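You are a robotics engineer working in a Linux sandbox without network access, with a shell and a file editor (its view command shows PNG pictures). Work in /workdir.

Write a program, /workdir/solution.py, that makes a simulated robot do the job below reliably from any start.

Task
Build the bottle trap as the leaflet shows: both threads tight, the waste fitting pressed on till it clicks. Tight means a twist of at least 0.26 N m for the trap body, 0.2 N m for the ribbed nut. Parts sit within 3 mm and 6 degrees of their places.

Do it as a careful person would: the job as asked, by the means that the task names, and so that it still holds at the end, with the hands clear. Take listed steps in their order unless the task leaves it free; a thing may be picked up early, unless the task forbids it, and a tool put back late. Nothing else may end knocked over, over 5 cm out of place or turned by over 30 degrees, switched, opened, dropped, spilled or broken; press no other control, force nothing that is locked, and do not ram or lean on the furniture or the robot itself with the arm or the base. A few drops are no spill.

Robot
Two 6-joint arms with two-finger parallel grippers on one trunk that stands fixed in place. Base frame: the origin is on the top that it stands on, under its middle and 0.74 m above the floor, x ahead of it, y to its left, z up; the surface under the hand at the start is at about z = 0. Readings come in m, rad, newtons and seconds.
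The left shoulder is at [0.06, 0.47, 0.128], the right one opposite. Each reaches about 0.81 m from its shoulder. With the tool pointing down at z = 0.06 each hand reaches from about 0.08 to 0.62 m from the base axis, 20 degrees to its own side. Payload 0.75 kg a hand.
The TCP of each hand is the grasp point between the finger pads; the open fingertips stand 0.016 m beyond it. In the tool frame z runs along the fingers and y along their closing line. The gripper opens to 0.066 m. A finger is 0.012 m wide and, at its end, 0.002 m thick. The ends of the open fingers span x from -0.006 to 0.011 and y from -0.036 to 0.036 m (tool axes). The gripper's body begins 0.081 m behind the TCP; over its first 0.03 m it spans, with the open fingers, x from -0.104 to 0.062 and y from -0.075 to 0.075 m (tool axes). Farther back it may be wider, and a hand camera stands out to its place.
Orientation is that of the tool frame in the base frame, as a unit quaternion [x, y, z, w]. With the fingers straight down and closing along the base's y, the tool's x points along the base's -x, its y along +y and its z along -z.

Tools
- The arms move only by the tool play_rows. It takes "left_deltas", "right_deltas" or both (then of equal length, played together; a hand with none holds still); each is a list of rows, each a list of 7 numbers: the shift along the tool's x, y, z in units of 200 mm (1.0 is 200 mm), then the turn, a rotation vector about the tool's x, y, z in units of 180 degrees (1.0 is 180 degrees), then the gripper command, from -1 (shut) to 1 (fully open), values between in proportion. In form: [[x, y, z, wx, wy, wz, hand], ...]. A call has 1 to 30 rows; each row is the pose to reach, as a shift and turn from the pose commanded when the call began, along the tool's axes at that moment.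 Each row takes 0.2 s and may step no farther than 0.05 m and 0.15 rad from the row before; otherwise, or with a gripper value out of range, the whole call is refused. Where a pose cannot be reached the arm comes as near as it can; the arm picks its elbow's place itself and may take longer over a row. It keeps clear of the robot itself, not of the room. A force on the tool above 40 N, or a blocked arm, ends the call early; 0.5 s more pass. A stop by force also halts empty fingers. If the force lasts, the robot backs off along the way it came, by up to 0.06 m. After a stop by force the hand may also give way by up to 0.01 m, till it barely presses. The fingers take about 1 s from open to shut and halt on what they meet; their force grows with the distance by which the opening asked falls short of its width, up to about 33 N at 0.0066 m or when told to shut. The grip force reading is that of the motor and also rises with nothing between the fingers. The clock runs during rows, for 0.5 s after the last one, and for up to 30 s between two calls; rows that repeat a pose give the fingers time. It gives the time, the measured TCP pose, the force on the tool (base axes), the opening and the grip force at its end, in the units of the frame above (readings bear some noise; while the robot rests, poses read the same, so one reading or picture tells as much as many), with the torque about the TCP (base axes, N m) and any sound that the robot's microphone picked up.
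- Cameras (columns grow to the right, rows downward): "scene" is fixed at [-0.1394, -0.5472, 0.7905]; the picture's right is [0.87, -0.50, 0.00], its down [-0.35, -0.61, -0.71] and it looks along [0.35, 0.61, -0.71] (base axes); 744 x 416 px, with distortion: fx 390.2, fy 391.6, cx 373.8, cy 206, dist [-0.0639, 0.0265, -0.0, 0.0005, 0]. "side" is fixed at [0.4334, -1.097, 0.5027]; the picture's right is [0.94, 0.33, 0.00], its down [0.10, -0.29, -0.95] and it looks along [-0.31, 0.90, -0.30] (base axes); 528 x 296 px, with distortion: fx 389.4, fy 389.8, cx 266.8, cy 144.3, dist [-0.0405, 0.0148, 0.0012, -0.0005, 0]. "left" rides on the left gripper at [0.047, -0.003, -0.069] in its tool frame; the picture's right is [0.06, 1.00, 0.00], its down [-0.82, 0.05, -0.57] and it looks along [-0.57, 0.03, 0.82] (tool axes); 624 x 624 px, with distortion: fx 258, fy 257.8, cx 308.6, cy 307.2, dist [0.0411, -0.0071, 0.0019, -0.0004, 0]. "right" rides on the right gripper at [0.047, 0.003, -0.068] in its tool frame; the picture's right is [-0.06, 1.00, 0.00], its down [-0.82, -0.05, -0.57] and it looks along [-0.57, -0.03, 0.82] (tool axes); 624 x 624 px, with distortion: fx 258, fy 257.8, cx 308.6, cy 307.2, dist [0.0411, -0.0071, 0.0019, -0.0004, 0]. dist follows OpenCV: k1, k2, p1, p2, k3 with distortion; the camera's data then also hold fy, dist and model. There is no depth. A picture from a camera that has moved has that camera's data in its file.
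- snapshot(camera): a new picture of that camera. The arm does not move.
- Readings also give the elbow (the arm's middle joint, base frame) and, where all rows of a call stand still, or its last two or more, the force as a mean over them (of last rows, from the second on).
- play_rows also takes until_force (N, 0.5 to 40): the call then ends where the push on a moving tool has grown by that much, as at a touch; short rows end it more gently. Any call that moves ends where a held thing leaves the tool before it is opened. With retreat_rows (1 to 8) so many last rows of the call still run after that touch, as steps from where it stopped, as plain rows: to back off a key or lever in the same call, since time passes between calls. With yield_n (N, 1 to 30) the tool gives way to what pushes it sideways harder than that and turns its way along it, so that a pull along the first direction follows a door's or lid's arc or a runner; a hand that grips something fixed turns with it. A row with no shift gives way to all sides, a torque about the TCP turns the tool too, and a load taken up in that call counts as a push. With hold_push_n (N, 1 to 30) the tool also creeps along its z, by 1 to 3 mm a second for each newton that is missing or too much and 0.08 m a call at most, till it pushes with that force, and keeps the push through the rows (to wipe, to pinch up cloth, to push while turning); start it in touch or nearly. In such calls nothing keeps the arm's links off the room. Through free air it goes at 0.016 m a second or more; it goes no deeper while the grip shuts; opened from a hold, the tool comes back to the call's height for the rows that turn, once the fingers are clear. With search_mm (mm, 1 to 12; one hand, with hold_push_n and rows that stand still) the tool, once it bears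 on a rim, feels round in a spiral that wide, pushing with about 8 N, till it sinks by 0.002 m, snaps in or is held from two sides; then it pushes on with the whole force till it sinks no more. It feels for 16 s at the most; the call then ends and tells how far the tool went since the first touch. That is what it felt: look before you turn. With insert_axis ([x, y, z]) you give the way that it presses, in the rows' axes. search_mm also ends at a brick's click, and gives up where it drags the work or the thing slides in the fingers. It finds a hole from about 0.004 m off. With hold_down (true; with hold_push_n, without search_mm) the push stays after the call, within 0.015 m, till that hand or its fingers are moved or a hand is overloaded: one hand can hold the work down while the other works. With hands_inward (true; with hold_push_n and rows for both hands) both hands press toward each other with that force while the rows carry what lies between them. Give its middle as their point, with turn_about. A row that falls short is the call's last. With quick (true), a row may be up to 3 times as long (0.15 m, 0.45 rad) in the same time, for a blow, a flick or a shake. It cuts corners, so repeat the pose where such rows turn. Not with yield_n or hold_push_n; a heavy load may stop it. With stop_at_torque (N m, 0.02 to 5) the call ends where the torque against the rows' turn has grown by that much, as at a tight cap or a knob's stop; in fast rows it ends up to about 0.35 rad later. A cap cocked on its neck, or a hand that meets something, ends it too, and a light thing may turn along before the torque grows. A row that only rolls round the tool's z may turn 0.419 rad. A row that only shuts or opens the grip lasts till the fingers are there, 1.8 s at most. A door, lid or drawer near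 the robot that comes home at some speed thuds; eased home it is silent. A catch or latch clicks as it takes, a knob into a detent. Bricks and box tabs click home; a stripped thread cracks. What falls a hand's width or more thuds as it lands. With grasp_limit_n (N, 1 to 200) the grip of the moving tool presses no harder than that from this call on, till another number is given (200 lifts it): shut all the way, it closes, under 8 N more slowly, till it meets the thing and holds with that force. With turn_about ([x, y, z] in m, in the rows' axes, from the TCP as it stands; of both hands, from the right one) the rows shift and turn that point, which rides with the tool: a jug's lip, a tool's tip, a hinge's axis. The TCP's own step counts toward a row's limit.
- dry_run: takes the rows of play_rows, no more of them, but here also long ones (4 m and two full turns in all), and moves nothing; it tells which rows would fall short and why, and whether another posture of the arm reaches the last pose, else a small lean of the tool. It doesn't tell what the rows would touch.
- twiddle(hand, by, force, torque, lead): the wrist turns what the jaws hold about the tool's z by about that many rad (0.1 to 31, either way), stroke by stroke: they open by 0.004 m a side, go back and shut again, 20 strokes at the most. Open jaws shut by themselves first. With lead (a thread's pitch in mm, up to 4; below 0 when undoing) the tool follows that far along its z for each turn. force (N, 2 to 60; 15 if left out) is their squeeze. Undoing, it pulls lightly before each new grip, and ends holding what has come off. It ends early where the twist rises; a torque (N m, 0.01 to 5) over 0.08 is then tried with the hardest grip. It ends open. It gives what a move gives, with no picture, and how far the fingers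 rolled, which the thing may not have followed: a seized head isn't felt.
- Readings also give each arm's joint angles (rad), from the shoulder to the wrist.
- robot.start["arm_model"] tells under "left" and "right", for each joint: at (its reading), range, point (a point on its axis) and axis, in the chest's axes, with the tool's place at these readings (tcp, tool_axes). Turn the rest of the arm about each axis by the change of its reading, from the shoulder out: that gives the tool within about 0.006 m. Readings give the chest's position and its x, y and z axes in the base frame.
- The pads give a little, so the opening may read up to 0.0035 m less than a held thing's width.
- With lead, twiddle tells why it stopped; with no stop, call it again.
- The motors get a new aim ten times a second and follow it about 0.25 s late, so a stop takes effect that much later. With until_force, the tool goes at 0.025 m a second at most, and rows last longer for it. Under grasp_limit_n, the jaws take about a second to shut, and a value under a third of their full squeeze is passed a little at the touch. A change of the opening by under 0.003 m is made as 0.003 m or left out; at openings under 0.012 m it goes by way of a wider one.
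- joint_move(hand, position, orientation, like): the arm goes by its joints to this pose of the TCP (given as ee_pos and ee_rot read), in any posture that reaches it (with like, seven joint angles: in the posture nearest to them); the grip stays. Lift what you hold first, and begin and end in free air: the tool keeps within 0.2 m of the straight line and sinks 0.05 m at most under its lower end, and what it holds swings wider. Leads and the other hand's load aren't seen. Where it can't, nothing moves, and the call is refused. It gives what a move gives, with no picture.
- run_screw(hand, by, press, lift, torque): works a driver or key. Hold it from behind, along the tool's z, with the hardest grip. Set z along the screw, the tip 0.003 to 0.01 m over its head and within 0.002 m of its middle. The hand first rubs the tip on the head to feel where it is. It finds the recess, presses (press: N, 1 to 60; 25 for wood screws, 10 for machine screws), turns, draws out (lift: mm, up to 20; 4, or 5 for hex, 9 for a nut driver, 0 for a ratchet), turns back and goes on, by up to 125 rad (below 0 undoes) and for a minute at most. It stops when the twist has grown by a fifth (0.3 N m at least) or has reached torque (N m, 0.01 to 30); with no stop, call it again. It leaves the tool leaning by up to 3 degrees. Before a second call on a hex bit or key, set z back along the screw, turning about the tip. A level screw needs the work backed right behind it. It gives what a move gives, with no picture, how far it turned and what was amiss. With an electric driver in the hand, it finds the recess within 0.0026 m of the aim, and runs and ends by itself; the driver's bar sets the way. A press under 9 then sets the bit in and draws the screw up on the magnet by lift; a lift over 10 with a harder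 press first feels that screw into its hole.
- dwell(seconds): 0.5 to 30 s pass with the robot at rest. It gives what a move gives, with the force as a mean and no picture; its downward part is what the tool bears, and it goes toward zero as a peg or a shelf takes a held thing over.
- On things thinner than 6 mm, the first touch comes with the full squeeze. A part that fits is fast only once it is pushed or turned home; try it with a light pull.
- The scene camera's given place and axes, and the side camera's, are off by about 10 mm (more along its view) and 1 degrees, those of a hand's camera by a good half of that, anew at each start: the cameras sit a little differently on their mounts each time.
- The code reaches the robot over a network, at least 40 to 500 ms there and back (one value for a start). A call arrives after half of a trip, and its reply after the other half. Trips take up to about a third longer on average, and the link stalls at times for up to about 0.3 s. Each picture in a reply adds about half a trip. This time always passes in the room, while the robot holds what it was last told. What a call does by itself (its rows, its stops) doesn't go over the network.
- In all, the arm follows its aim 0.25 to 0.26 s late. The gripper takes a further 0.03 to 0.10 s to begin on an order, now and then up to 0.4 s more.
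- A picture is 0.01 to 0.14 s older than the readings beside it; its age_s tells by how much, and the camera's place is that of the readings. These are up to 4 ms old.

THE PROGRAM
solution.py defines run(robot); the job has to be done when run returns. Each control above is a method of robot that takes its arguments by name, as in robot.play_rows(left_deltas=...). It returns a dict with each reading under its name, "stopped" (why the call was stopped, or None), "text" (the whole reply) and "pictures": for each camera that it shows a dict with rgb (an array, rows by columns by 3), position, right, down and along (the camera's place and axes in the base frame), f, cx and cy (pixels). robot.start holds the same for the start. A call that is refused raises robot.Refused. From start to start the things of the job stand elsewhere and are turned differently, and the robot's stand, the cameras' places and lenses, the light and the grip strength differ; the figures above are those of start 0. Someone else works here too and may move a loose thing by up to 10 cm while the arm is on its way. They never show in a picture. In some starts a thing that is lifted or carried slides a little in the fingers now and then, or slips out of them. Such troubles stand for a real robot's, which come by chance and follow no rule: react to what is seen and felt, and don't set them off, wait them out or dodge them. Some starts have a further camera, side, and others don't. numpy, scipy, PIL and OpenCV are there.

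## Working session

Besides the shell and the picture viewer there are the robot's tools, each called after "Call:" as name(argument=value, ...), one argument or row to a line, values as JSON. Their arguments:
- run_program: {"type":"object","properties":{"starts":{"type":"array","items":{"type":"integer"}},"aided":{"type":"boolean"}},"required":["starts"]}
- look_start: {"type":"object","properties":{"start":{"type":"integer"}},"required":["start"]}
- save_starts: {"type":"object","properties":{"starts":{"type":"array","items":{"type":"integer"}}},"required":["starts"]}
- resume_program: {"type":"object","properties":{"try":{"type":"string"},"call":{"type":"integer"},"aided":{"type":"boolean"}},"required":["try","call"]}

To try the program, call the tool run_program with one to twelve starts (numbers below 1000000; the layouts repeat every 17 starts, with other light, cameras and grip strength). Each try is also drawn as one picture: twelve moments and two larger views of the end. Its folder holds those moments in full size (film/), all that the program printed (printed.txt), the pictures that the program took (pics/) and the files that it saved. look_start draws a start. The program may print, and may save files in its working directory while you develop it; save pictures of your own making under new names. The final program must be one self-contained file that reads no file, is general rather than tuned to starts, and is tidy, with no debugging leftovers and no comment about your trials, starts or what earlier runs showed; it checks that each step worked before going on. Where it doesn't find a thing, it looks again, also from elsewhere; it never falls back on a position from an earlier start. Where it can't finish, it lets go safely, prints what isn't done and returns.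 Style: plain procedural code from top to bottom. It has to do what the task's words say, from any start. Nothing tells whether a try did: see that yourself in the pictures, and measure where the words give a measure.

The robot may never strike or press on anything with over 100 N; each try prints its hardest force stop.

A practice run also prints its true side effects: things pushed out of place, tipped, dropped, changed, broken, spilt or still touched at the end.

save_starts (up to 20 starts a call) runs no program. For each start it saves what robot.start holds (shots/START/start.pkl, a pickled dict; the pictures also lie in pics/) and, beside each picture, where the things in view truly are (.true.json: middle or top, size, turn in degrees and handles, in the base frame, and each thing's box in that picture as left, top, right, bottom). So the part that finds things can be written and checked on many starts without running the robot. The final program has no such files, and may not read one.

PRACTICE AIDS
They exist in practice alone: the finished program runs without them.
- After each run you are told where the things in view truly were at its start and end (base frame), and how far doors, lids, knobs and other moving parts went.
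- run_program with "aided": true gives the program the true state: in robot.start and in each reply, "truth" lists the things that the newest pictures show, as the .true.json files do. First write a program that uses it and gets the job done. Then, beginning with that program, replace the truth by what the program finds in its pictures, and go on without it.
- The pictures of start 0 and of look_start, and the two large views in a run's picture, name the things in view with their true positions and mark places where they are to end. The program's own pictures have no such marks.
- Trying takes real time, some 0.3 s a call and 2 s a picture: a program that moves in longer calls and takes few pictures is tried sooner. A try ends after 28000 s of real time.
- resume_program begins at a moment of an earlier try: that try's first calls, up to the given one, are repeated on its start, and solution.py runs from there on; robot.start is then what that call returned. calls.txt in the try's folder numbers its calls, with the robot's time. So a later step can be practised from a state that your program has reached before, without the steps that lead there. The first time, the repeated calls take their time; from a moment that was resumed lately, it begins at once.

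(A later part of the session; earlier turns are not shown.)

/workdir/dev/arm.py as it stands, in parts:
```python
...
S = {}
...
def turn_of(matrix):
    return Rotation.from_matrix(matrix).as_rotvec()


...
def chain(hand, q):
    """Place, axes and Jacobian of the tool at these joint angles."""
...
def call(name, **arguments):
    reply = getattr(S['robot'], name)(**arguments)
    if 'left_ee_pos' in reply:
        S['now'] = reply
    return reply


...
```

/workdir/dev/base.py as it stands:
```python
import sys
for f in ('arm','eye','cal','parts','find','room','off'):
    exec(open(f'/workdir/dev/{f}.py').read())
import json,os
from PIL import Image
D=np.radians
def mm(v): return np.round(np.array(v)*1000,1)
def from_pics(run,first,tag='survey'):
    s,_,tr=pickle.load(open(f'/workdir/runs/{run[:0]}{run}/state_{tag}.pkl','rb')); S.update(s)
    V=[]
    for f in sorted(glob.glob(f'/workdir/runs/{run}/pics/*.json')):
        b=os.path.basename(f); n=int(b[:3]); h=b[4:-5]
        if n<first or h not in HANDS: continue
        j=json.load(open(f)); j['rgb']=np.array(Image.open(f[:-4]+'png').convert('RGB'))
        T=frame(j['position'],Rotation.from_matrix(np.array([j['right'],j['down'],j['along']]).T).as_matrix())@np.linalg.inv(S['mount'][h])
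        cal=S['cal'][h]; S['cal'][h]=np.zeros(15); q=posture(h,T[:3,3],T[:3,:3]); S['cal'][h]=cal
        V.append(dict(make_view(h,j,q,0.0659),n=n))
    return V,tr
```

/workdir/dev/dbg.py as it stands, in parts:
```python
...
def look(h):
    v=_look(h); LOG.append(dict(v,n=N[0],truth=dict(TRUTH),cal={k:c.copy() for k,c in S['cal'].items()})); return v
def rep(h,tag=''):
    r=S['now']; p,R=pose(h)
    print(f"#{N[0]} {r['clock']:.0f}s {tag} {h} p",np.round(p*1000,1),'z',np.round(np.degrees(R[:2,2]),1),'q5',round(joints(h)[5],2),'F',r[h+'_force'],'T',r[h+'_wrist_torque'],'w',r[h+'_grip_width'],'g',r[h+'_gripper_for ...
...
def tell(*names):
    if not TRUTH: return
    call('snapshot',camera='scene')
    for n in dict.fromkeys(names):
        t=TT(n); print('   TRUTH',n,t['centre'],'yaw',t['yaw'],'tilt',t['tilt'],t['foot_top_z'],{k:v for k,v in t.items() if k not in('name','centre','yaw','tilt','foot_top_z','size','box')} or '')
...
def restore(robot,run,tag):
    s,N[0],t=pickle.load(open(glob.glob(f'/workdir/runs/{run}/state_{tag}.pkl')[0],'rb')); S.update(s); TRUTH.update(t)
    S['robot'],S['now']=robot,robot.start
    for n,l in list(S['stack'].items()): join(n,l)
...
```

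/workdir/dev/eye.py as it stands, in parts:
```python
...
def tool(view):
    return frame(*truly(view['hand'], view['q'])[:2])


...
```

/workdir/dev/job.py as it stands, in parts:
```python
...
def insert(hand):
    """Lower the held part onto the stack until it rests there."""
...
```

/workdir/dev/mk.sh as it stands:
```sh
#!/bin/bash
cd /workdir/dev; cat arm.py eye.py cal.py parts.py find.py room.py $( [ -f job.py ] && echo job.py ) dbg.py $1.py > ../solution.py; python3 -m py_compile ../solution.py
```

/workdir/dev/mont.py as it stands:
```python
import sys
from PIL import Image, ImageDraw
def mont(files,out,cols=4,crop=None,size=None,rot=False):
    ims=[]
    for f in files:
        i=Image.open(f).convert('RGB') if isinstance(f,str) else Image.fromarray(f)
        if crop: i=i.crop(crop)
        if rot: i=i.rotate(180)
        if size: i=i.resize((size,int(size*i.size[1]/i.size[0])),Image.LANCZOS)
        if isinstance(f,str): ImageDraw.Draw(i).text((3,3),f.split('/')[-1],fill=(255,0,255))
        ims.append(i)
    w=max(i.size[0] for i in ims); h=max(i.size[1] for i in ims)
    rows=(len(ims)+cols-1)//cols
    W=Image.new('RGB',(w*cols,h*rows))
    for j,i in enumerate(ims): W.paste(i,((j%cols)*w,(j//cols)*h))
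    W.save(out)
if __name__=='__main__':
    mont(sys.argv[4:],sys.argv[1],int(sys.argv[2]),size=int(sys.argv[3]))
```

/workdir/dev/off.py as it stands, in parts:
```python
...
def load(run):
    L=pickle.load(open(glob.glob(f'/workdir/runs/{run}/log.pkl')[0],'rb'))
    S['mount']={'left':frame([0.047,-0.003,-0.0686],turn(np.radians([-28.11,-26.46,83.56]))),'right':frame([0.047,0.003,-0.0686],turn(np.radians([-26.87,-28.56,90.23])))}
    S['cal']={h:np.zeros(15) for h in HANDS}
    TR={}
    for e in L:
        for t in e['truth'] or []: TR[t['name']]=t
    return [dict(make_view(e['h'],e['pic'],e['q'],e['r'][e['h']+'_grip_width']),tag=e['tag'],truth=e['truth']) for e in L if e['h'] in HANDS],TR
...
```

```bash
cd /workdir; sed -n 13,27p runs/044_start21/printed.txt | cut -c1-200; echo ==23; sed -n '13,24p;46,64p;76,92p;146,177p' runs/044_start23/printed.txt | cut -c1-230; echo == 27;  sed -n '13,44p' runs/044_start27/printed.txt | cut -c1-250
```

```text
   axes cup yaw 60 z [ 0.  0. -1.] merit 5.9
   sight cup [113.2 -10.    0.7] moved [ 1.  -3.6 -0. ] tilt [0. 0.] 0.09
Trouble: the cup is not where it was
      at place_cup > take > grasp > sight > need call 129
  sought cup [157.1 -82.7   0.6] 1.0 0.74
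   axes cup yaw 0 z [ 0.  0. -1.] merit 20.0
   sight cup [157.2 -82.7   0.9] moved [0.1 0.  0.3] tilt [0. 0.] 0.75
   near [('ring', 114, 0.7), ('nut', 23, 0.32), ('tube', 110, 0.64), ('body', 177, 0.6)]
   sight cup [157.  -82.5   1. ] moved [-0.1  0.2  0.1] tilt [0. 0.] 0.73
#158 343s shut right p [157.5 -82.5  36.7] z [ 0.1 -0. ] q5 0.04 F [0.8, 4.2, -0.1] T [-0.12, 0.1, -0.06] w 0.0548 g 32.7
   held cup [-0.   0.1 35.5] tilt [-0.3 -0. ] moved [ 0.2  0.1 -0.1] w 0.0548 0.65
   place [165.  -0.   0.] 0 25.0
   held cup [ 0.1  0.  35.5] tilt [-0.4  0.1] moved [ 0.1 -0.1 -0. ] w 0.0548 0.7
   sight cup [164.7   0.    0.7] moved [0.2 0.3 0.7] tilt [0. 0.] 0.72
CHECKPOINT 1 call 175 sim 374 10:29:25
==23
  sought body [180.4 193.8  32.1] 0.0 0.27
  sought body [ 149.3 -129.2   32.8] 0.01 0.35
   axes cup yaw 0 z [ 0.  0. -1.] merit 20.0
   sight cup [147.9  42.   -0.1] moved [-0.1 -0.1  0.2] tilt [0. 0.] 0.71
   near [('ring', 49, 0.56), ('tube', 121, 0.7), ('body', 116, 0.25)]
   sight cup [147.8  41.9  -0. ] moved [-0.1 -0.1  0.1] tilt [0. 0.] 0.72
#170 309s shut left p [147.9  42.   36.4] z [0.1 0.1] q5 -0.06 F [0.8, -0.7, -0.7] T [0.15, 0.12, 0.01] w 0.0545 g 30.5
   held cup [-0.3 -0.6 36.1] tilt [-0.1  0.6] moved [ 0.1 -0.6 -0.2] w 0.0545 0.68
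   place [165.  -0.   0.] 0 25.0
   held cup [-0.1 -0.7 36. ] tilt [-0.4  0.7] moved [ 0.2 -0.1 -0.1] w 0.0545 0.71
   sight cup [166.3   0.6  -0.1] moved [ 0.3 -0.1 -0.1] tilt [0. 0.] 0.73
CHECKPOINT 1 call 187 sim 334 10:28:58
   axes body yaw 123 z [-0.495 -0.07  -0.866] merit 15.7
   sight body [ 156.6 -137.5   32.8] moved [ 7.3 -8.3  0. ] tilt [56.7  7.9] 0.18
Trouble: the body is not where it was
      at screw_on_body > bring > ready > tip_up > grasp > sight > need call 236
  sought body [  17.7 -301.6   31.1] -0.0 0.7
   axes body yaw 3 z [ 0.056 -0.164 -0.985] merit 19.9
   sight body [  18.9 -301.4   31.5] moved [1.2 0.2 0.3] tilt [-19.4  53.9] 0.69
   near [('tube', 133, 0.49), ('strainer', 36, 0.3)]
   sight body [  19.1 -301.6   31.8] moved [ 0.2 -0.2  0.4] tilt [-19.4  53.9] 0.67
#269 474s shut right p [  -7.3 -228.2   37.8] z [ 3.2 -9.6] q5 -0.1 F [0.1, 0.2, 7.2] T [0.0, -0.02, -0.02] w 0.0377 g 31.0
   held body [76.7 -0.9 18.7] tilt [-56.6   0.5] moved [ 0.6  0.4 -1.8] w 0.0377 0.54
   place [105. -80.   0.] -20 19.3
   travel right lack 12.4 [  -7.5 -227.7  292.4] [101.8 -85.7 292.4] [22.  22.  22.  22.  21.1 22.  22.  22.  22.  -3.  22. ] [-16.9  19.4 341.3 382.3 125.8 286.3 349.8 171.4 178.9 182.8   inf]
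   held body [73.1 -0.7 19. ] tilt [-56.7   0.3] moved [-3.6  0.3  0.3] w 0.0377 0.49
   dry [105.3 -76.3  81. ] right hand would fall short: row 3, 4, 5, 6, 7, 8, 9, 10, 11, 12, 13, 14, 15, 16, 17, 18, 19, 20, 21, 22, 23, 24 (row 3: the arm would meet the robot's body; short by 0.009 m and 0.052 rad; another postu
   dry [105.3 -76.3  81. ] right hand would fall short: row 3, 4, 5, 6, 7, 8, 9, 10, 11, 12, 13, 14, 15, 16, 17, 18, 19, 20, 21, 22, 23, 24 (row 3: the arm would meet the robot's body; short by 0.01 m and 0.052 rad; another postur
   dry [105.3 -76.3  81. ] right hand would fall short: row 3, 4, 5, 6, 7, 8, 9, 10, 11, 12, 13, 14, 15, 16, 17, 18, 19, 20, 21, 22, 23, 24 (row 3: the arm would meet the robot's body; short by 0.008 m and 0.052 rad; another postu
   dry [105.3 -76.3  81. ] right hand would fall short: row 3, 4, 5, 6, 7, 8, 9, 10, 11, 12, 13, 14, 15, 16, 17, 18, 19, 20, 21, 22, 23, 24 (row 3: the arm would meet the robot's body; short by 0.01 m and 0.07 rad; another posture
   dry [105.3 -76.3  81. ] right hand would fall short: row 3, 4, 5, 6, 7, 8, 9, 10, 11, 12, 13, 14, 15, 16, 17, 18, 19, 20, 21, 22, 23, 24 (row 3: the arm would meet the robot's body; short by 0.01 m and 0.07 rad; another posture
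   dry [105.3 -76.3  81. ] right hand would fall short: row 4, 5, 6, 7, 8, 9, 10, 11, 12, 13, 14, 15, 16, 17, 18, 19, 20, 21, 22, 23, 24 (row 4: the arm would meet the robot's body; short by 0.009 m and 0.105 rad; another posture 
   dry [105.3 -76.3  81. ] right hand would fall short: row 3, 4, 5, 6, 7, 8, 9, 10, 11, 12, 13, 14, 15, 16, 17, 18, 19, 20, 21, 22, 23, 24 (row 3: the arm would meet the robot's body; short by 0.008 m and 0.07 rad; another postur
   dry [105.3 -76.3  81. ] right hand would fall short: row 3, 4, 5, 6, 7, 8, 9, 10, 11, 12, 13, 14, 15, 16, 17, 18, 19, 20, 21, 22, 23, 24 (row 3: the arm would meet the robot's body; short by 0.008 m and 0.052 rad; another postu
   dry [105.3 -76.3  81. ] right hand would fall short: row 3, 4, 5, 6, 7, 8, 9, 10, 11, 12, 13, 14, 15, 16, 17, 18, 19, 20, 21, 22, 23, 24 (row 3: the arm would meet the robot's body; short by 0.009 m and 0.07 rad; another postur
   dry [105.3 -76.3  81. ] right hand would fall short: row 3, 4, 5, 6, 7, 8, 9, 10, 11, 12, 13, 14, 15, 16, 17, 18, 19, 20, 21, 22, 23, 24 (row 3: the arm would meet the robot's body; short by 0.009 m and 0.052 rad; another postu
   dry [105.3 -76.3  81. ] right hand would fall short: row 3, 4, 5, 6, 7, 8, 9 (row 3: the arm would meet the robot's body; short by 0.008 m and 0.052 rad; another posture of the arm reaches the last pose)
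   axes body yaw 60 z [ 0.  0. -1.] merit -5.2
   travel right lack 5.9 [101.1 -84.4 166.6] [105.3 -76.3 166.6] [-6.1 22.  22.  22.  22.  22.  22.  22.  22.  13.2 22.  22.  22. ] [-29.7 103.  265.8 306.6  37.6 199.1 266.5  95.2 102.1  46.7  69.3  94.8   inf]
   ! 309 play_rows right hand out of reach, approached as far as the arm can: row 6 (row 6: the arm would meet the robot's body; short by 0.006 m and 0.052 rad)
Trouble: the right arm was stopped: out of reach
      at screw_on_body > bring > take > grasp > travel > swing > follow > play call 309
   axes body yaw 10 z [ 0.  0. -1.] merit 19.7
   sight body [102.9 -77.5  -0. ] moved [-2.4 -1.2 -0. ] tilt [0. 0.] 0.69
   near [('washer', 68, 0.6), ('nut', 71, 0.63), ('fitting', 123, 0.66), ('strainer', 67, 0.59), ('stack', 189, 0.78)]
   sight body [102.8 -77.6  -0.1] moved [-0.1 -0.1 -0.1] tilt [0. 0.] 0.7
#321 536s shut right p [102.8 -77.5  81.5] z [0.2 0.2] q5 -0.21 F [1.0, -3.1, 0.2] T [0.39, 0.05, -0.02] w 0.0377 g 31.2
   held body [ 0.7 -0.1 81.3] tilt [-0.1 -0.1] moved [ 0.9 -0.4 -0.1] w 0.0377 0.65
   side miss [-1.1  0.6 -1.2]
#450 760s steady right p [165.9  -0.4  85.2] z [12.7 55.9] q5 -0.05 F [-0.6, -0.7, 0.0] T [0.04, -0.04, 0.01] w 0.0522 g 30.9
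   axes washer yaw 70 z [ 0.  0. -1.] merit 1.0
   sight washer [196.3 233.6  10.9] moved [-0.3 -0.4 -0.5] tilt [0. 0.] 0.82
   near [('nut', 153, 0.68), ('fitting', 189, 0.7)]
   sight washer [196.3 233.6  10.5] moved [ 0.   0.1 -0.5] tilt [0. 0.] 0.84
#459 772s shut left p [195.9 233.9  24.8] z [ 0.1 -0.2] q5 -1.28 F [1.9, -2.3, 4.6] T [0.34, 0.24, 0.06] w 0.0383 g 0.6
   flat [-1.1  0.  15. ] 0.71 0.74
   held washer [-1.1  0.  15. ] tilt [0.2 0. ] moved [-0.5  0.  -0.6] w 0.0383 0.71
   flat [-1.1  0.  15.1] 0.69 0.72
   held washer [-1.1  0.  15.1] tilt [0.2 0. ] moved [0.  0.  0.1] w 0.0383 0.69
   sight stack [165.9   0.   -0.2] moved [ 0.8 -0.5 -0.1] tilt [ 0.5 -0.2] 0.57
   TRUTH washer [0.168, -0.001, 0.18] yaw 102.0 tilt 1 [0.177, 0.184] 
   TRUTH cup [0.17, 0.0, 0.025] yaw 36.0 tilt 0 [0.001, 0.049] 
   TRUTH tube [0.17, 0.0, 0.112] yaw -69.0 tilt 0 [0.049, 0.174] 
   entered -0.4 41.8
   rests -0.6
#473 795s  left p [165.8  -0.3 137.4] z [-0.7  0.4] q5 -1.61 F [1.1, -4.8, 0.1] T [0.09, 0.11, -0.01] w 0.038 g 0.1
   sight stack [166.2  -0.8  -0.3] moved [ 0.3 -0.8 -0.1] tilt [0.2 0. ] 0.57
   gauge washer [167.   -0.8 117.8] moved [ 0.3 -0.  -2.6] 0.52
   TRUTH washer [0.168, -0.001, 0.171] yaw 106.0 tilt 19 [0.161, 0.18] 
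   TRUTH cup [0.169, -0.001, 0.025] yaw 36.0 tilt 0 [0.001, 0.049] 
Trouble: the washer is not home
      at <lambda> > drop_in > confirm > need call 480
   side [165.9  -2.2   1.3] moved [-0.4 -1.5  1.6] tilt [-0.3 -0.1] 0.75 room 15.0
   side miss [-0.1 -0.1 -0.8]
#495 849s steady right p [165.5  -1.4  85.4] z [12.5 55.9] q5 -0.04 F [-0.3, -1.1, -0.9] T [-0.31, 0.04, 0.01] w 0.0522 g 30.6
   sight stack [166.2  -0.3  -0.4] moved [-0.   0.4 -0.1] tilt [ 0.2 -0.2] 0.59
   gauge washer [166.5  -1.1 118.2] moved [-0.1 -0.3 -2.1] 0.55
   TRUTH washer [0.168, -0.001, 0.171] yaw 104.0 tilt 19 [0.161, 0.18] 
   TRUTH cup [0.169, 0.0, 0.025] yaw 34.0 tilt 0 [0.001, 0.049] 
CHECKPOINT 5 call 500 sim 858 10:40:28
== 27
  sought body [ 177.3 -164.    31.8] -0.01 0.26
  sought body [ 235.9 -156.4    4.4] 1.0 0.31
  sought body [107.4 261.3  31.8] -0.0 0.73
   axes cup yaw -50 z [ 0.  0. -1.] merit 0.0
   sight cup [101.    7.7   0.8] moved [-0.1  0.2  0.4] tilt [0. 0.] 0.67
   near [('washer', 52, 0.61)]
   sight cup [101.1   7.6   1.1] moved [ 0.2 -0.1  0.3] tilt [0. 0.] 0.66
#185 368s shut left p [100.3   7.5  37.3] z [-0.2  0. ] q5 0.9 F [-0.2, -3.3, 10.3] T [0.51, 0.3, 0.01] w 0.0536 g 32.2
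   held cup [ 0.9  0.1 35.9] tilt [-0.3 -0. ] moved [ 0.3  0.1 -0.5] w 0.0536 0.61
   place [165.  -0.   0.] 0 25.0
   held cup [ 0.8  0.1 36. ] tilt [-0.3 -0. ] moved [-0.   0.   0.1] w 0.0536 0.69
   sight cup [164.4   0.    0.2] moved [ 0.4 -0.5  0.2] tilt [0. 0.] 0.69
CHECKPOINT 1 call 202 sim 396 10:29:55
   axes ring yaw -90 z [ 0.  0. -1.] merit 11.4
   travel left lack 9.3 [164.4  -1.   80.9] [ 35.2 223.6  56.4] [22.  22.  21.4 22.  22.  -6.6 22.  22.  22.  22.  14.4 22.  22. ] [-15.   72.9  24.4 182.3 235.3  -3.6 136.9 211.7  49.9  77.1  17.4  25.4   inf]
   sight ring [ 35.3 224.   12.4] moved [0.  0.4 0. ] tilt [0. 0.] 0.73
   near [('tube', 61, 0.41), ('body', 145, 0.45)]
   sight ring [ 35.4 224.4  12.6] moved [0.1 0.4 0.1] tilt [0. 0.] 0.67
   ! 211 play_rows stopped in row 6 (left hand): the force on the tool passed its limit at 46 N (the readings are from after the stop); the commanded pose is now the measured one
Trouble: the left arm was stopped: stopped in row 6 (left hand): the force on the tool passed its limit at 46 N (the readings are from after the stop); the commanded pose is now the measured one
      at <lambda> > drop_in > bring > take > grasp > line > follow > play call 211
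   axes ring yaw -90 z [ 0.  0. -1.] merit 10.5
   sight ring [ 32.6 225.1  12.6] moved [-2.8  0.7  0. ] tilt [0. 0.] 0.69
   near [('tube', 61, 0.05), ('body', 156, 0.4)]
   sight ring [ 32.7 225.5  12.6] moved [0.1 0.4 0.1] tilt [0. 0.] 0.7
#225 443s shut left p [ 26.8 200.2  27.8] z [0.1 0.1] q5 1.56 F [-1.6, 0.1, 5.9] T [0.31, -0.11, 0.02] w 0.0026 g 32.1
   flat [  4.5 -25.9  14.4] 0.69 0.69
   held ring [  4.5 -25.9  14.4] tilt [0.1 0.1] moved [ 1.2  0.7 -1.6] w 0.0026 0.69
   travel left lack 12.2 [ 27.9 198.6  57.8] [200.4 -42.7  76.4] [22.  22.  22.  22.  13.2 22.  22.  22.  22.  10.9 22.  22. ] [-27.   66.5 147.7 195.5  16.2 102.5 182.5  45.7  72.6  13.9  26.8   inf]
   ! 229 play_rows left hand out of reach, approached as far as the arm can: row 6 (row 6: the arm would meet the robot's body; short by 0.006 m and 0.035 rad)
Trouble: the left arm was stopped: out of reach
      at <lambda> > drop_in > bring > insert > offer > travel > swing > follow > play call 229
```

```bash
cd /workdir; ls runs/044_start35/pics | tail -22 | tr '\n' ' '; python3 - <<'EOF'
import sys,glob
sys.path.insert(0,'/workdir/dev')
from mont import mont
def pick(run,ns):
    f=sorted(glob.glob(f'/workdir/runs/{run}/pics/*.png'))
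    f=[x for x in f if 'scene' not in x and 'side' not in x]
    return [min(f,key=lambda x:abs(int(x.split('/')[-1][:3])-n)) for n in ns]
sel=pick('044_start35',[220,231,236])+pick('044_start21',[238])+pick('044_start22',[442,448])+pick('044_start33',[452,458])
print(sel)
mont(sel,'/workdir/pics/a.png',4,crop=(110,90,510,490),size=400,rot=True)
EOF
```

```text
240_left.json 240_left.png 246_scene.json 246_scene.png 250_scene.json 250_scene.png 255_left.json 255_left.png 259_scene.json 259_scene.png 264_left.json 264_left.png 270_left.json 270_left.png 275_left.json 275_left.png 279_left.json 279_left.png 284_left.json 284_left.png 288_left.json 288_left.png ['/workdir/runs/044_start35/pics/220_left.png', '/workdir/runs/044_start35/pics/229_left.png', '/workdir/runs/044_start35/pics/237_left.png', '/workdir/runs/044_start21/pics/243_left.png', '/workdir/runs/044_start22/pics/440_right.png', '/workdir/runs/044_start22/pics/451_right.png', '/workdir/runs/044_start33/pics/447_right.png', '/workdir/runs/044_start33/pics/458_right.png']
```

View /workdir/pics/a.png

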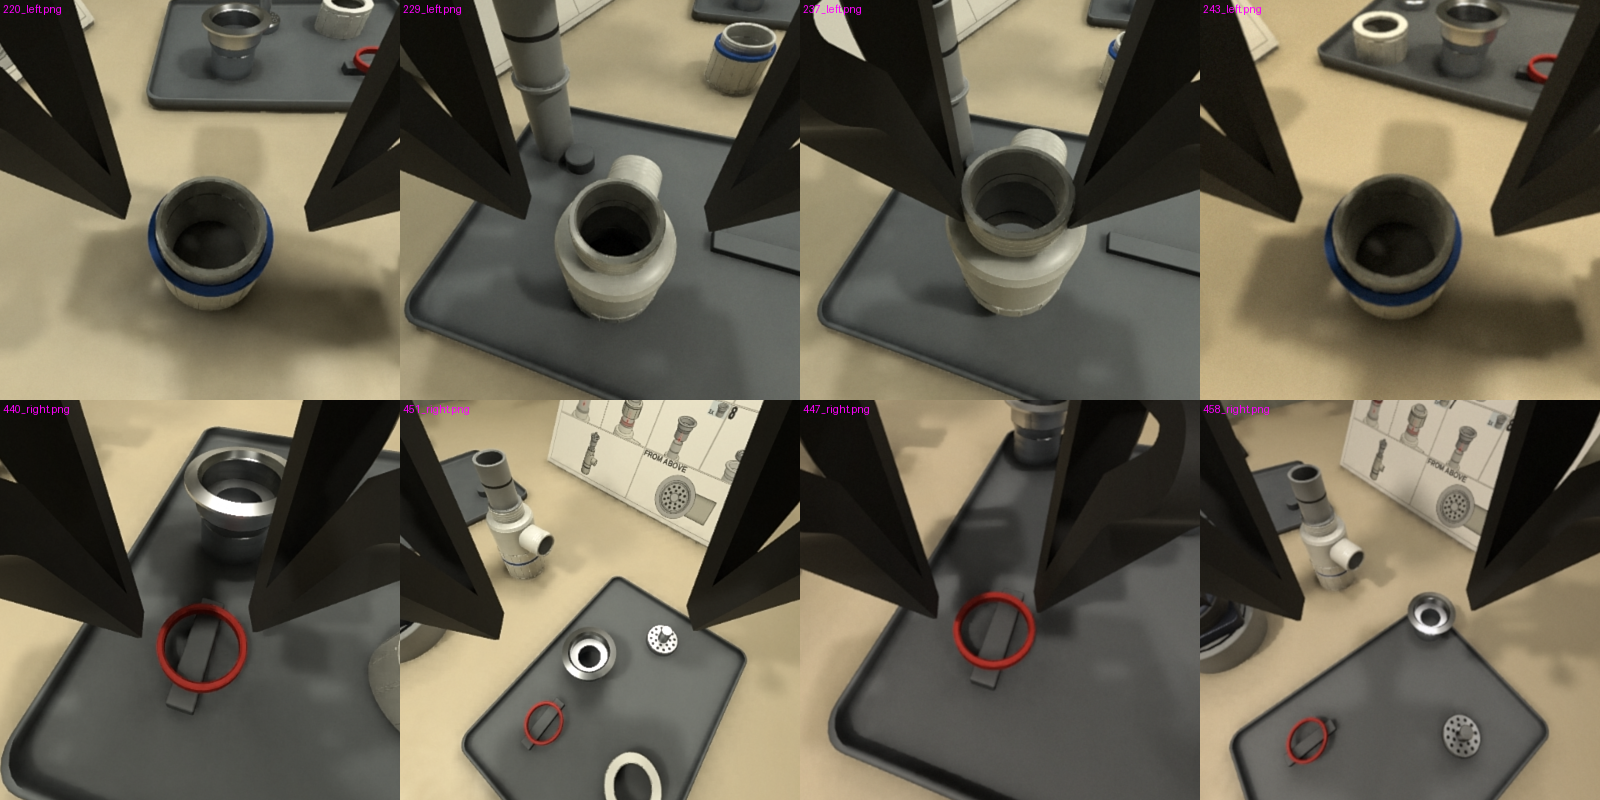

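```bash
cd /workdir; ls runs/044_start21/pics | grep png | tail -12 | tr '\n' ' '; sed -n '58,70p' runs/044_start21/printed.txt | cut -c1-160; sed -n '222,236p' runs/044_start35/calls.txt | cut -c1-150; python3 - <<'EOF'
import sys,glob
sys.path.insert(0,'/workdir/dev')
from mont import mont
sel=[f'/workdir/runs/044_start35/pics/{n}_left.png' for n in (255,264,270)]
f=[x for x in sorted(glob.glob('/workdir/runs/044_start21/pics/*_left.png'))]
print(f[-14:])
sel+=f[-8:-6]
mont(sel,'/workdir/pics/a.png',5,crop=(110,90,510,490),size=380,rot=True)
EOF
```

```text
249_left.png 252_left.png 257_left.png 261_left.png 267_scene.png 271_scene.png 276_left.png 282_left.png 287_left.png 291_left.png 296_left.png 300_left.png    TRUTH cup [0.165, -0.001, 0.024] yaw -106.0 tilt 0 [0.0, 0.048] 
   TRUTH tube [0.249, 0.252, 0.067] yaw 18.0 tilt 0 [0.004, 0.129] 
   entered -0.0 -0.0
   rests -0.0
#230 478s  left p [164.7   0.2 127.8] z [0.  0.9] q5 -0.05 F [2.3, -6.5, 0.2] T [0.09, 0.14, 0.02] w 0.0368 g 33.0
#231 480s pressed left p [164.9   0.6 127.7] z [-0.  1.] q5 -0.05 F [0.2, -2.1, 20.4] T [-0.31, -0.01, 0.02] w 0.0368 g 32.8
#232 483s rolled left p [165.6   0.5 125.1] z [0. 1.] q5 2.84 F [0.0, 5.7, 14.5] T [-0.45, -0.01, 0.1] w 0.0368 g 33.5
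   sunk 2.6 2.9
   TRUTH body [0.171, 0.013, 0.084] yaw 70.0 tilt 0 [0.045, 0.123] 
   TRUTH cup [0.166, 0.0, 0.024] yaw -110.0 tilt 0 [0.0, 0.048] 
   gauge body [166.2  -3.7  44.1] moved [ 1.7 -4.  -3.2] 0.23
Trouble: the body is not on its thread
      at screw_on_body > regrip > need call 238
222 394.9 s snapshot
223 397.5 s play_rows
224 399.2 s play_rows
225 404.2 s play_rows
226 404.4 s snapshot
227 406.1 s play_rows
228 408.4 s play_rows
229 413.3 s play_rows
230 414.9 s dwell
231 415.1 s snapshot
232 417.0 s play_rows
233 422.9 s play_rows
234 428.9 s play_rows
235 430.5 s dwell
236 430.7 s snapshot
['/workdir/runs/044_start21/pics/220_left.png', '/workdir/runs/044_start21/pics/227_left.png', '/workdir/runs/044_start21/pics/231_left.png', '/workdir/runs/044_start21/pics/243_left.png', '/workdir/runs/044_start21/pics/249_left.png', '/workdir/runs/044_start21/pics/252_left.png', '/workdir/runs/044_start21/pics/257_left.png', '/workdir/runs/044_start21/pics/261_left.png', '/workdir/runs/044_start21/pics/276_left.png', '/workdir/runs/044_start21/pics/282_left.png', '/workdir/runs/044_start21/pics/287_left.png', '/workdir/runs/044_start21/pics/291_left.png', '/workdir/runs/044_start21/pics/296_left.png', '/workdir/runs/044_start21/pics/300_left.png']
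```

View /workdir/pics/a.png

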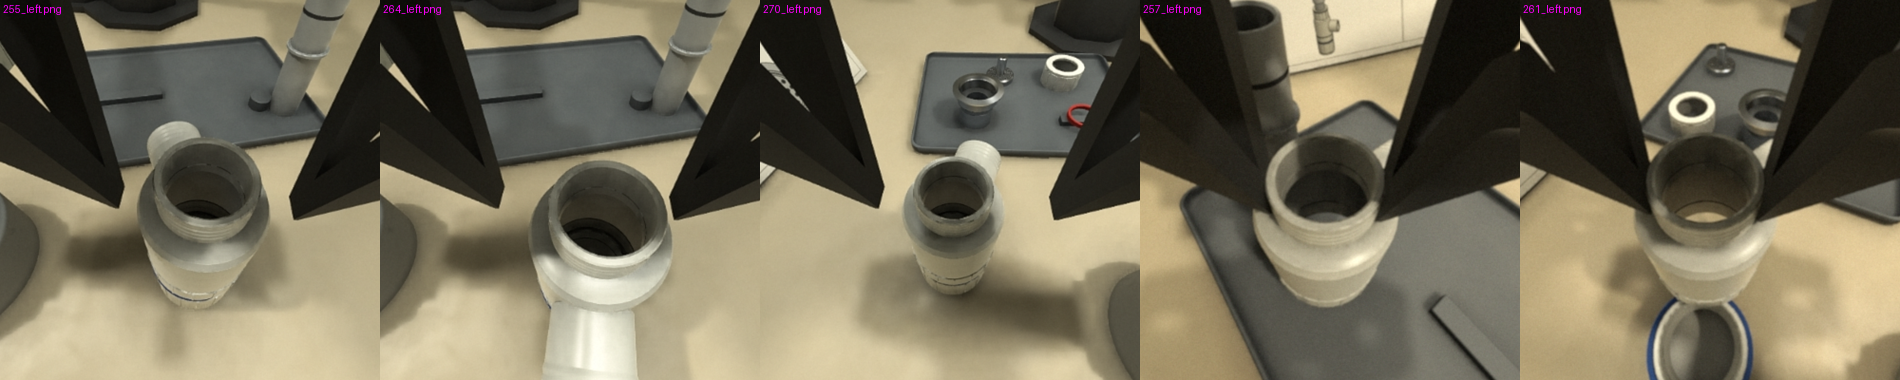

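```bash
cd /workdir; cat > /tmp/a.py <<'EOF'
exec(open('/workdir/dev/base.py').read())
for run in ('044_start35','044_start21','044_start22'):
    L,s=pickle.load(open(f'/workdir/runs/{run}/log.pkl','rb')); S.update(s)
    for v in L:
        if 205<v['n']<245:
            T=tool(v); print(run,v['n'],mm(T[:3,3]),np.degrees(T[:2,2]).round(1),v['q'].round(3),v['width'])
EOF
python3 /tmp/a.py; grep -v "^ *$" runs/044_start35/printed.txt | sed -n '56,70p' | cut -c1-170; ls runs/044_start35 runs/044_start35/film
```

```text
044_start35 207 [176.2 -42.1 140.9] [0.8 0.6] [-1.33  0.62  0.93 -0.01  1.6   0.03] 0.0369
044_start35 222 [166.1   3.4 126.2] [1.1 0.3] [-1.34  0.43  1.3  -0.01  1.42 -2.85] 0.0658
044_start35 231 [166.3   4.1 122.8] [1.  0.5] [-1.33  0.43  1.31 -0.01  1.41 -2.85] 0.066
044_start35 236 [164.8   4.1 151.4] [-0.1 -0.1] [-1.33  0.41  1.25 -0.03  1.49  0.04] 0.066
044_start35 241 [166.2  35.4 251. ] [ 0.1 -0.1] [-1.31  0.31  1.07 -0.03  1.76  0.03] 0.066
044_start21 206 [163.7   1.4  77.6] [0.1 0.1] [-1.36  0.49  1.37  0.01  1.28 -0.05] 0.066
044_start21 212 [168.8 257.1 122.4] [ 0.  -0.1] [-1.1  -0.32  2.27  0.01  1.19 -0.58] 0.066
044_start21 215 [169.7 256.3 105.9] [-0. -0.] [-1.1  -0.29  2.3   0.01  1.13 -0.57] 0.066
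044_start21 220 [168.8 256.6 114.5] [-0.  0.] [-1.1  -0.31  2.28  0.01  1.17 -0.58] 0.0368
044_start21 223 [174.5 -42.7 140.8] [-0.   0.4] [-1.36  0.64  0.9   0.01  1.61 -0.06] 0.0368
044_start21 238 [165.4   0.4 126.7] [0.1 0.8] [-1.36  0.47  1.24  0.02  1.44 -2.85] 0.066
044_start21 243 [164.3   1.2 154.4] [ 0.  -0.2] [-1.36  0.44  1.2   0.01  1.5  -0.05] 0.066
044_start22 207 [175.  -43.9 140.7] [-0.5  0.1] [-1.35  0.65  0.9   0.01  1.59 -0.06] 0.0377
044_start22 224 [164.8   0.9 125. ] [-1.1  0.3] [-1.35  0.46  1.27  0.    1.42 -2.85] 0.066
044_start22 235 [160.   -2.  122.1] [-1.4  0.7] [-1.36  0.48  1.25 -0.    1.42 -2.85] 0.066
044_start22 244 [132.9 -48.6  91. ] [27.8 49.8] [ 1.67  0.32  2.49  0.66 -1.22 -0.19] 0.066
   rests -0.3
#214 379s  left p [164.7   3.3 128.1] z [0.9 0.2] q5 0.03 F [1.4, -4.7, 0.4] T [0.29, 0.21, 0.0] w 0.0369 g 33.1
#215 381s pressed left p [164.9   3.6 127.6] z [0.9 0.2] q5 0.03 F [2.1, -6.2, 21.7] T [0.34, 0.19, -0.02] w 0.0369 g 32.7
#216 384s rolled left p [165.6   3.4 125.4] z [1.  0.4] q5 2.84 F [0.4, 0.4, 15.9] T [-0.15, -0.14, 0.04] w 0.0369 g 33.3
   sunk 2.2 2.82
   TRUTH body [0.163, 0.018, 0.084] yaw 109.0 tilt 0 [0.045, 0.123] 
   TRUTH cup [0.167, 0.005, 0.024] yaw -64.0 tilt 0 [0.0, 0.048] 
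   gauge body [166.2   4.   44.6] moved [ 1.2  2.  -2. ] 0.63
#224 399s pressed left p [165.9   3.3 126.1] z [1.2 0. ] q5 -2.85 F [4.5, -13.7, 25.6] T [0.48, 0.11, -0.04] w 0.0372 g 33.1
#225 404s rolled left p [166.3   3.8 121.4] z [0.9 0.7] q5 2.85 F [1.6, -9.7, 20.9] T [0.32, 0.14, 0.06] w 0.0369 g 32.5
   sunk 4.7 5.7
   TRUTH body [0.158, 0.014, 0.081] yaw 139.0 tilt 0 [0.042, 0.12] 
   TRUTH cup [0.168, 0.005, 0.024] yaw -65.0 tilt 0 [0.0, 0.048] 
   gauge body [169.3  -0.2  41.3] moved [ 3.2 -4.2 -3.4] 0.27
Trouble: the body is not on its thread
runs/044_start35:
calls.txt
film
film.png
log.pkl
pics
printed.txt
solution.py
state_0.pkl
state_1.pkl
state_2.pkl

runs/044_start35/film:
00_0s.png
01_24s.png
02_47s.png
03_74s.png
04_98s.png
05_134s.png
06_178s.png
07_225s.png
08_284s.png
09_341s.png
10_384s.png
11_469s.png
```

```bash
cd /workdir; for s in 21 22 23 31 32 33 35; do echo == $s; awk '/rolled/{f=1} f&&/rolled|TRUTH|gauge body|side \[/{print} /side \[/{if(f)exit}' runs/044_start$s/printed.txt | cut -c1-125 | sed 's/   */ /g'; done
```

```text
== 21
#232 483s rolled left p [165.6 0.5 125.1] z [0. 1.] q5 2.84 F [0.0, 5.7, 14.5] T [-0.45, -0.01, 0.1] w 0.0368 g 33.5
 TRUTH body [0.171, 0.013, 0.084] yaw 70.0 tilt 0 [0.045, 0.123] 
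 TRUTH cup [0.166, 0.0, 0.024] yaw -110.0 tilt 0 [0.0, 0.048] 
 gauge body [166.2 -3.7 44.1] moved [ 1.7 -4. -3.2] 0.23
== 22
#218 366s rolled left p [163.8 0.9 124.7] z [-1.1 0.5] q5 2.84 F [1.6, -6.2, 21.4] T [0.47, 0.06, 0.07] w 0.0374 g 31.4
 TRUTH body [0.165, 0.015, 0.084] yaw 95.0 tilt 0 [0.045, 0.123] 
 TRUTH cup [0.166, 0.002, 0.024] yaw -20.0 tilt 0 [0.0, 0.048] 
 gauge body [161.1 -2.4 44.9] moved [-4.4 -2.5 -2.1] 0.67
#229 389s rolled left p [160.2 -1.9 122.1] z [-1.3 0.9] q5 2.84 F [0.0, -3.1, 16.0] T [0.14, -0.2, 0.04] w 0.037 g 33.0
 TRUTH body [0.153, 0.008, 0.081] yaw 132.0 tilt 0 [0.042, 0.12] 
 TRUTH cup [0.162, -0.001, 0.024] yaw -17.0 tilt 0 [0.0, 0.048] 
 gauge body [159.4 -1.5 42. ] moved [-1.7 0.9 -2.8] 0.67
 side [160. -2.5 68.9] moved [ 0.5 -0.2 -0.3] tilt [0.3 0.1] 0.74 room 15.0
== 23
#336 558s rolled right p [165.7 -0.4 125.5] z [-0.1 -1.1] q5 2.84 F [-2.3, -10.4, 15.3] T [0.19, 0.0, 0.06] w 0.0377 g 31.1
 TRUTH body [0.181, -0.007, 0.084] yaw -34.0 tilt 0 [0.045, 0.123] 
 TRUTH cup [0.17, 0.0, 0.024] yaw 77.0 tilt 0 [0.0, 0.048] 
 gauge body [165. -0.1 44.7] moved [-1. -0.4 -1.8] 0.68
#346 579s rolled right p [164.5 -0.1 122. ] z [-0.4 -1.3] q5 2.84 F [-2.0, -9.0, 10.3] T [0.46, 0.09, 0.06] w 0.038 g 31.1
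 TRUTH body [0.182, 0.0, 0.081] yaw 0.0 tilt 0 [0.042, 0.12] 
 TRUTH cup [0.168, 0.0, 0.024] yaw 76.0 tilt 0 [0.0, 0.048] 
 gauge body [163.6 -0.3 42.1] moved [-1.4 -0.3 -2.6] 0.67
 side [164. -1.2 67.9] moved [ 1.1 0.4 -1. ] tilt [0.4 0.3] 0.7 room 15.0
== 31
#216 398s rolled left p [165.1 0.6 125.2] z [0.5 0.5] q5 2.84 F [2.7, -7.9, 18.6] T [0.14, 0.07, 0.1] w 0.0374 g 31.7
 TRUTH body [0.162, 0.017, 0.084] yaw 97.0 tilt 0 [0.045, 0.123] 
 TRUTH cup [0.164, 0.004, 0.024] yaw -38.0 tilt 0 [0.0, 0.048] 
 gauge body [165.2 0.7 44.6] moved [-0.1 0.1 -2.4] 0.58
#226 420s rolled left p [165.4 0.7 122. ] z [0.8 0.7] q5 2.85 F [0.1, -1.8, 16.4] T [-0.29, -0.14, 0.08] w 0.0368 g 32.9
 TRUTH body [0.155, 0.014, 0.081] yaw 132.0 tilt 0 [0.042, 0.12] 
 TRUTH cup [0.164, 0.004, 0.024] yaw -39.0 tilt 0 [0.0, 0.048] 
 gauge body [165.5 0.9 42. ] moved [ 0.3 0.1 -2.6] 0.59
 side [163.9 -1.6 67.3] moved [ 0.4 -2. -0.2] tilt [-0.2 -0.2] 0.72 room 15.0
== 32
#212 363s rolled left p [164.6 1.4 124.7] z [-0.2 1.5] q5 2.84 F [1.1, -6.6, 21.0] T [0.3, 0.06, 0.09] w 0.0379 g 33.1
 TRUTH body [0.162, 0.015, 0.084] yaw 60.0 tilt 0 [0.045, 0.123] 
 TRUTH cup [0.156, 0.003, 0.024] yaw -45.0 tilt 0 [0.0, 0.048] 
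 gauge body [164.4 2.3 45.4] moved [-0.6 1.1 -2. ] 0.63
#222 384s rolled left p [164.4 2.2 122.8] z [-0.2 1.7] q5 2.84 F [-2.0, 8.0, 11.8] T [-0.53, -0.18, 0.05] w 0.0378 g 32.3
 TRUTH body [0.154, 0.017, 0.081] yaw 95.0 tilt 0 [0.042, 0.12] 
 TRUTH cup [0.156, 0.004, 0.024] yaw -46.0 tilt 0 [0.0, 0.048] 
 gauge body [164.4 2.8 42.7] moved [-0. 0.5 -2.7] 0.63
 side [163.8 2.7 68.4] moved [ 0.5 -0.6 -1.3] tilt [ 0.1 -0.2] 0.82 room 15.0
== 33
#217 360s rolled left p [166.2 1.3 125.6] z [0.2 1.7] q5 2.84 F [0.4, 1.8, 16.3] T [-0.03, -0.07, 0.06] w 0.038 g 33.0
 TRUTH body [0.163, 0.016, 0.084] yaw 92.0 tilt 0 [0.045, 0.123] 
 TRUTH cup [0.164, 0.002, 0.024] yaw -41.0 tilt 0 [0.0, 0.048] 
 gauge body [166.6 0.6 44.4] moved [ 0.7 0.2 -2.1] 0.62
#228 383s rolled left p [167.5 0.6 122.1] z [0.5 1.9] q5 2.84 F [1.0, -2.8, 17.7] T [-0.39, -0.17, 0.01] w 0.0374 g 32.4
 TRUTH body [0.158, 0.012, 0.082] yaw 127.0 tilt 2 [0.041, 0.123] 
 TRUTH cup [0.166, 0.004, 0.025] yaw -53.0 tilt 2 [0.0, 0.05] 
 gauge body [168.7 3.4 41.9] moved [ 2. 2.8 -2.4] 0.59
 side [170.3 0.2 66.5] moved [ 0.8 -1.9 0.8] tilt [ 0.1 -0.1] 0.7 room 15.0
== 35
#216 384s rolled left p [165.6 3.4 125.4] z [1. 0.4] q5 2.84 F [0.4, 0.4, 15.9] T [-0.15, -0.14, 0.04] w 0.0369 g 33.3
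 TRUTH body [0.163, 0.018, 0.084] yaw 109.0 tilt 0 [0.045, 0.123] 
 TRUTH cup [0.167, 0.005, 0.024] yaw -64.0 tilt 0 [0.0, 0.048] 
 gauge body [166.2 4. 44.6] moved [ 1.2 2. -2. ] 0.63
#225 404s rolled left p [166.3 3.8 121.4] z [0.9 0.7] q5 2.85 F [1.6, -9.7, 20.9] T [0.32, 0.14, 0.06] w 0.0369 g 32.5
 TRUTH body [0.158, 0.014, 0.081] yaw 139.0 tilt 0 [0.042, 0.12] 
 TRUTH cup [0.168, 0.005, 0.024] yaw -65.0 tilt 0 [0.0, 0.048] 
 gauge body [169.3 -0.2 41.3] moved [ 3.2 -4.2 -3.4] 0.27
```

```bash
cd /workdir/dev; cat > e8.py <<'EOF'
def run(robot):
    restore(robot,'044_start35','2')
    tell('body','cup'); rep('left')
    call('dwell',seconds=1); tell('body','cup'); rep('left')
    look('left')
    for k in range(10):
        call('play_rows',left_deltas=[[0,0,0,0,0,0.285*j/np.pi*SG,1] for j in (1,2,2,2)]); rep('left'); tell('body')
        if k%3==2: look('left')
SG=-1
EOF
./mk.sh e8; python3 - <<'EOF'
import numpy as np
exec(open('/workdir/dev/arm.py').read())
q=np.array([-1.33,0.43,1.3,0,1.42,2.85]); R0=chain('left',q)[1]; R=chain('left',q-np.eye(6)[5]*0.3)[1]; print(turn_of(R0.T@R))
EOF
```

```text
[-1.87010318e-18 -1.16251083e-18 -3.00000000e-01]
```

Call:
resume_program(
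  try="044_start35",
  call=228,
  aided=true,
)

```text
start 35: the program ran to its end; ended at 436 s after 31 calls; force stops 0; side effects: none; picture: runs/045_start35/film.png
truly, at the start (base frame, m): sediment cup middle [0.13, 0.021, 0.024], turned -118.0 degrees; sealing ring middle [0.088, 0.196, 0.014], turned -75.0 degrees; dip tube middle [0.266, 0.19, 0.067], turned 166.0 degrees; rubber washer middle [0.072, -0.211, 0.015], turned -75.0 degrees; waste strainer middle [0.185, -0.273, 0.021], turned -108.0 degrees; trap body middle [0.173, 0.245, 0.043], turned -75.0 degrees; ribbed nut middle [0.103, -0.291, 0.017], turned -75.0 degrees; waste fitting middle [0.199, -0.183, 0.027], turned -75.0 degrees; trap leaflet middle [0.481, -0.027, 0.133], turned -92.0 degrees; trap parts tray middle [0.156, 0.213, 0.009], turned -75.0 degrees; waste parts tray middle [0.151, -0.237, 0.007], turned -75.0 degrees
truly, at the end (base frame, m): sediment cup middle [0.164, -0.004, 0.024], turned 4.0 degrees; sealing ring middle [0.163, -0.005, 0.038], turned 67.0 degrees; dip tube middle [0.266, 0.19, 0.067], turned 166.0 degrees; rubber washer middle [0.072, -0.211, 0.015], turned -75.0 degrees; waste strainer middle [0.185, -0.273, 0.021], turned -108.0 degrees; trap body middle [0.152, -0.011, 0.081], turned -149.0 degrees; ribbed nut middle [0.103, -0.291, 0.017], turned -75.0 degrees; waste fitting middle [0.199, -0.183, 0.027], turned -75.0 degrees; trap parts tray middle [0.156, 0.213, 0.009], turned -75.0 degrees; waste parts tray middle [0.151, -0.237, 0.007], turned -75.0 degrees; trap leaflet middle [0.481, -0.027, 0.133], turned -92.0 degrees
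   TRUTH body [0.15, 0.009, 0.083] yaw 139.0 tilt 7 [0.04, 0.127] 
   TRUTH cup [0.165, 0.004, 0.027] yaw -65.0 tilt 7 [-0.001, 0.055] 
#191 408s  left p [166.3   3.9 121.7] z [1.  0.5] q5 2.85 F [4.2, -14.0, 4.2] T [0.34, 0.19, -0.02] w 0.0658 g 0.0
   TRUTH body [0.149, 0.009, 0.083] yaw 139.0 tilt 7 [0.039, 0.127] 
   TRUTH cup [0.165, 0.004, 0.027] yaw -65.0 tilt 7 [-0.001, 0.055] 
#193 410s  left p [166.2   3.9 121.7] z [1.  0.5] q5 2.85 F [3.8, -12.7, 3.9] T [0.26, 0.21, -0.07] w 0.0658 g 0.0
#196 414s  left p [164.7   3.8 122.4] z [1.  0.4] q5 2.28 F [0.7, -2.4, 1.3] T [-0.13, -0.06, -0.05] w 0.066 g 0.0
   TRUTH body [0.152, 0.0, 0.085] yaw 159.0 tilt 8 [0.04, 0.13] 
#198 416s  left p [164.4   3.4 122.6] z [0.9 0.4] q5 1.7 F [-1.6, 6.5, -3.4] T [-0.49, 0.03, -0.05] w 0.066 g 0.1
   TRUTH body [0.156, -0.008, 0.085] yaw -171.0 tilt 8 [0.04, 0.131] 
#200 417s  left p [165.3   4.  123. ] z [1.  0.5] q5 1.14 F [-1.8, 2.8, -2.3] T [0.1, -0.11, -0.03] w 0.066 g 0.1
   TRUTH body [0.152, -0.011, 0.081] yaw -149.0 tilt 0 [0.042, 0.12] 
#204 421s  left p [165.5   3.8 123.3] z [1.  0.5] q5 0.57 F [-1.5, 2.3, -1.7] T [-0.03, -0.08, -0.02] w 0.066 g 0.0
   TRUTH body [0.152, -0.011, 0.081] yaw -149.0 tilt 0 [0.042, 0.12] 
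#206 423s  left p [165.6   3.8 123.6] z [1.  0.4] q5 -0.0 F [-1.5, 7.4, -2.9] T [-0.01, -0.01, 0.0] w 0.066 g 0.0
   TRUTH body [0.152, -0.011, 0.081] yaw -149.0 tilt 0 [0.042, 0.12] 
#208 425s  left p [165.5   3.3 123.7] z [1.  0.3] q5 -0.57 F [1.4, -4.7, 2.1] T [0.41, 0.1, -0.06] w 0.066 g 0.0
   TRUTH body [0.152, -0.011, 0.081] yaw -149.0 tilt 0 [0.042, 0.12] 
#212 428s  left p [166.4   4.  123.6] z [1.1 0.4] q5 -1.14 F [-1.3, 5.2, -2.2] T [-0.15, 0.0, 0.0] w 0.066 g 0.1
   TRUTH body [0.152, -0.011, 0.081] yaw -149.0 tilt 0 [0.042, 0.12] 
#214 430s  left p [166.3   3.8 123.6] z [1.  0.4] q5 -1.71 F [0.7, -4.1, 0.6] T [0.15, -0.04, -0.06] w 0.066 g 0.0
   TRUTH body [0.152, -0.011, 0.081] yaw -149.0 tilt 0 [0.042, 0.12] 
#216 432s  left p [166.3   3.6 123.5] z [1.  0.3] q5 -2.28 F [-0.3, -1.5, 0.4] T [0.05, -0.08, -0.05] w 0.066 g 0.0
   TRUTH body [0.152, -0.011, 0.081] yaw -149.0 tilt 0 [0.042, 0.12] 
#220 435s  left p [166.1   3.7 123.6] z [1.  0.3] q5 -2.85 F [0.0, -3.7, 0.7] T [0.11, -0.04, -0.06] w 0.066 g 0.0
   TRUTH body [0.152, -0.011, 0.081] yaw -149.0 tilt 0 [0.042, 0.12]
```

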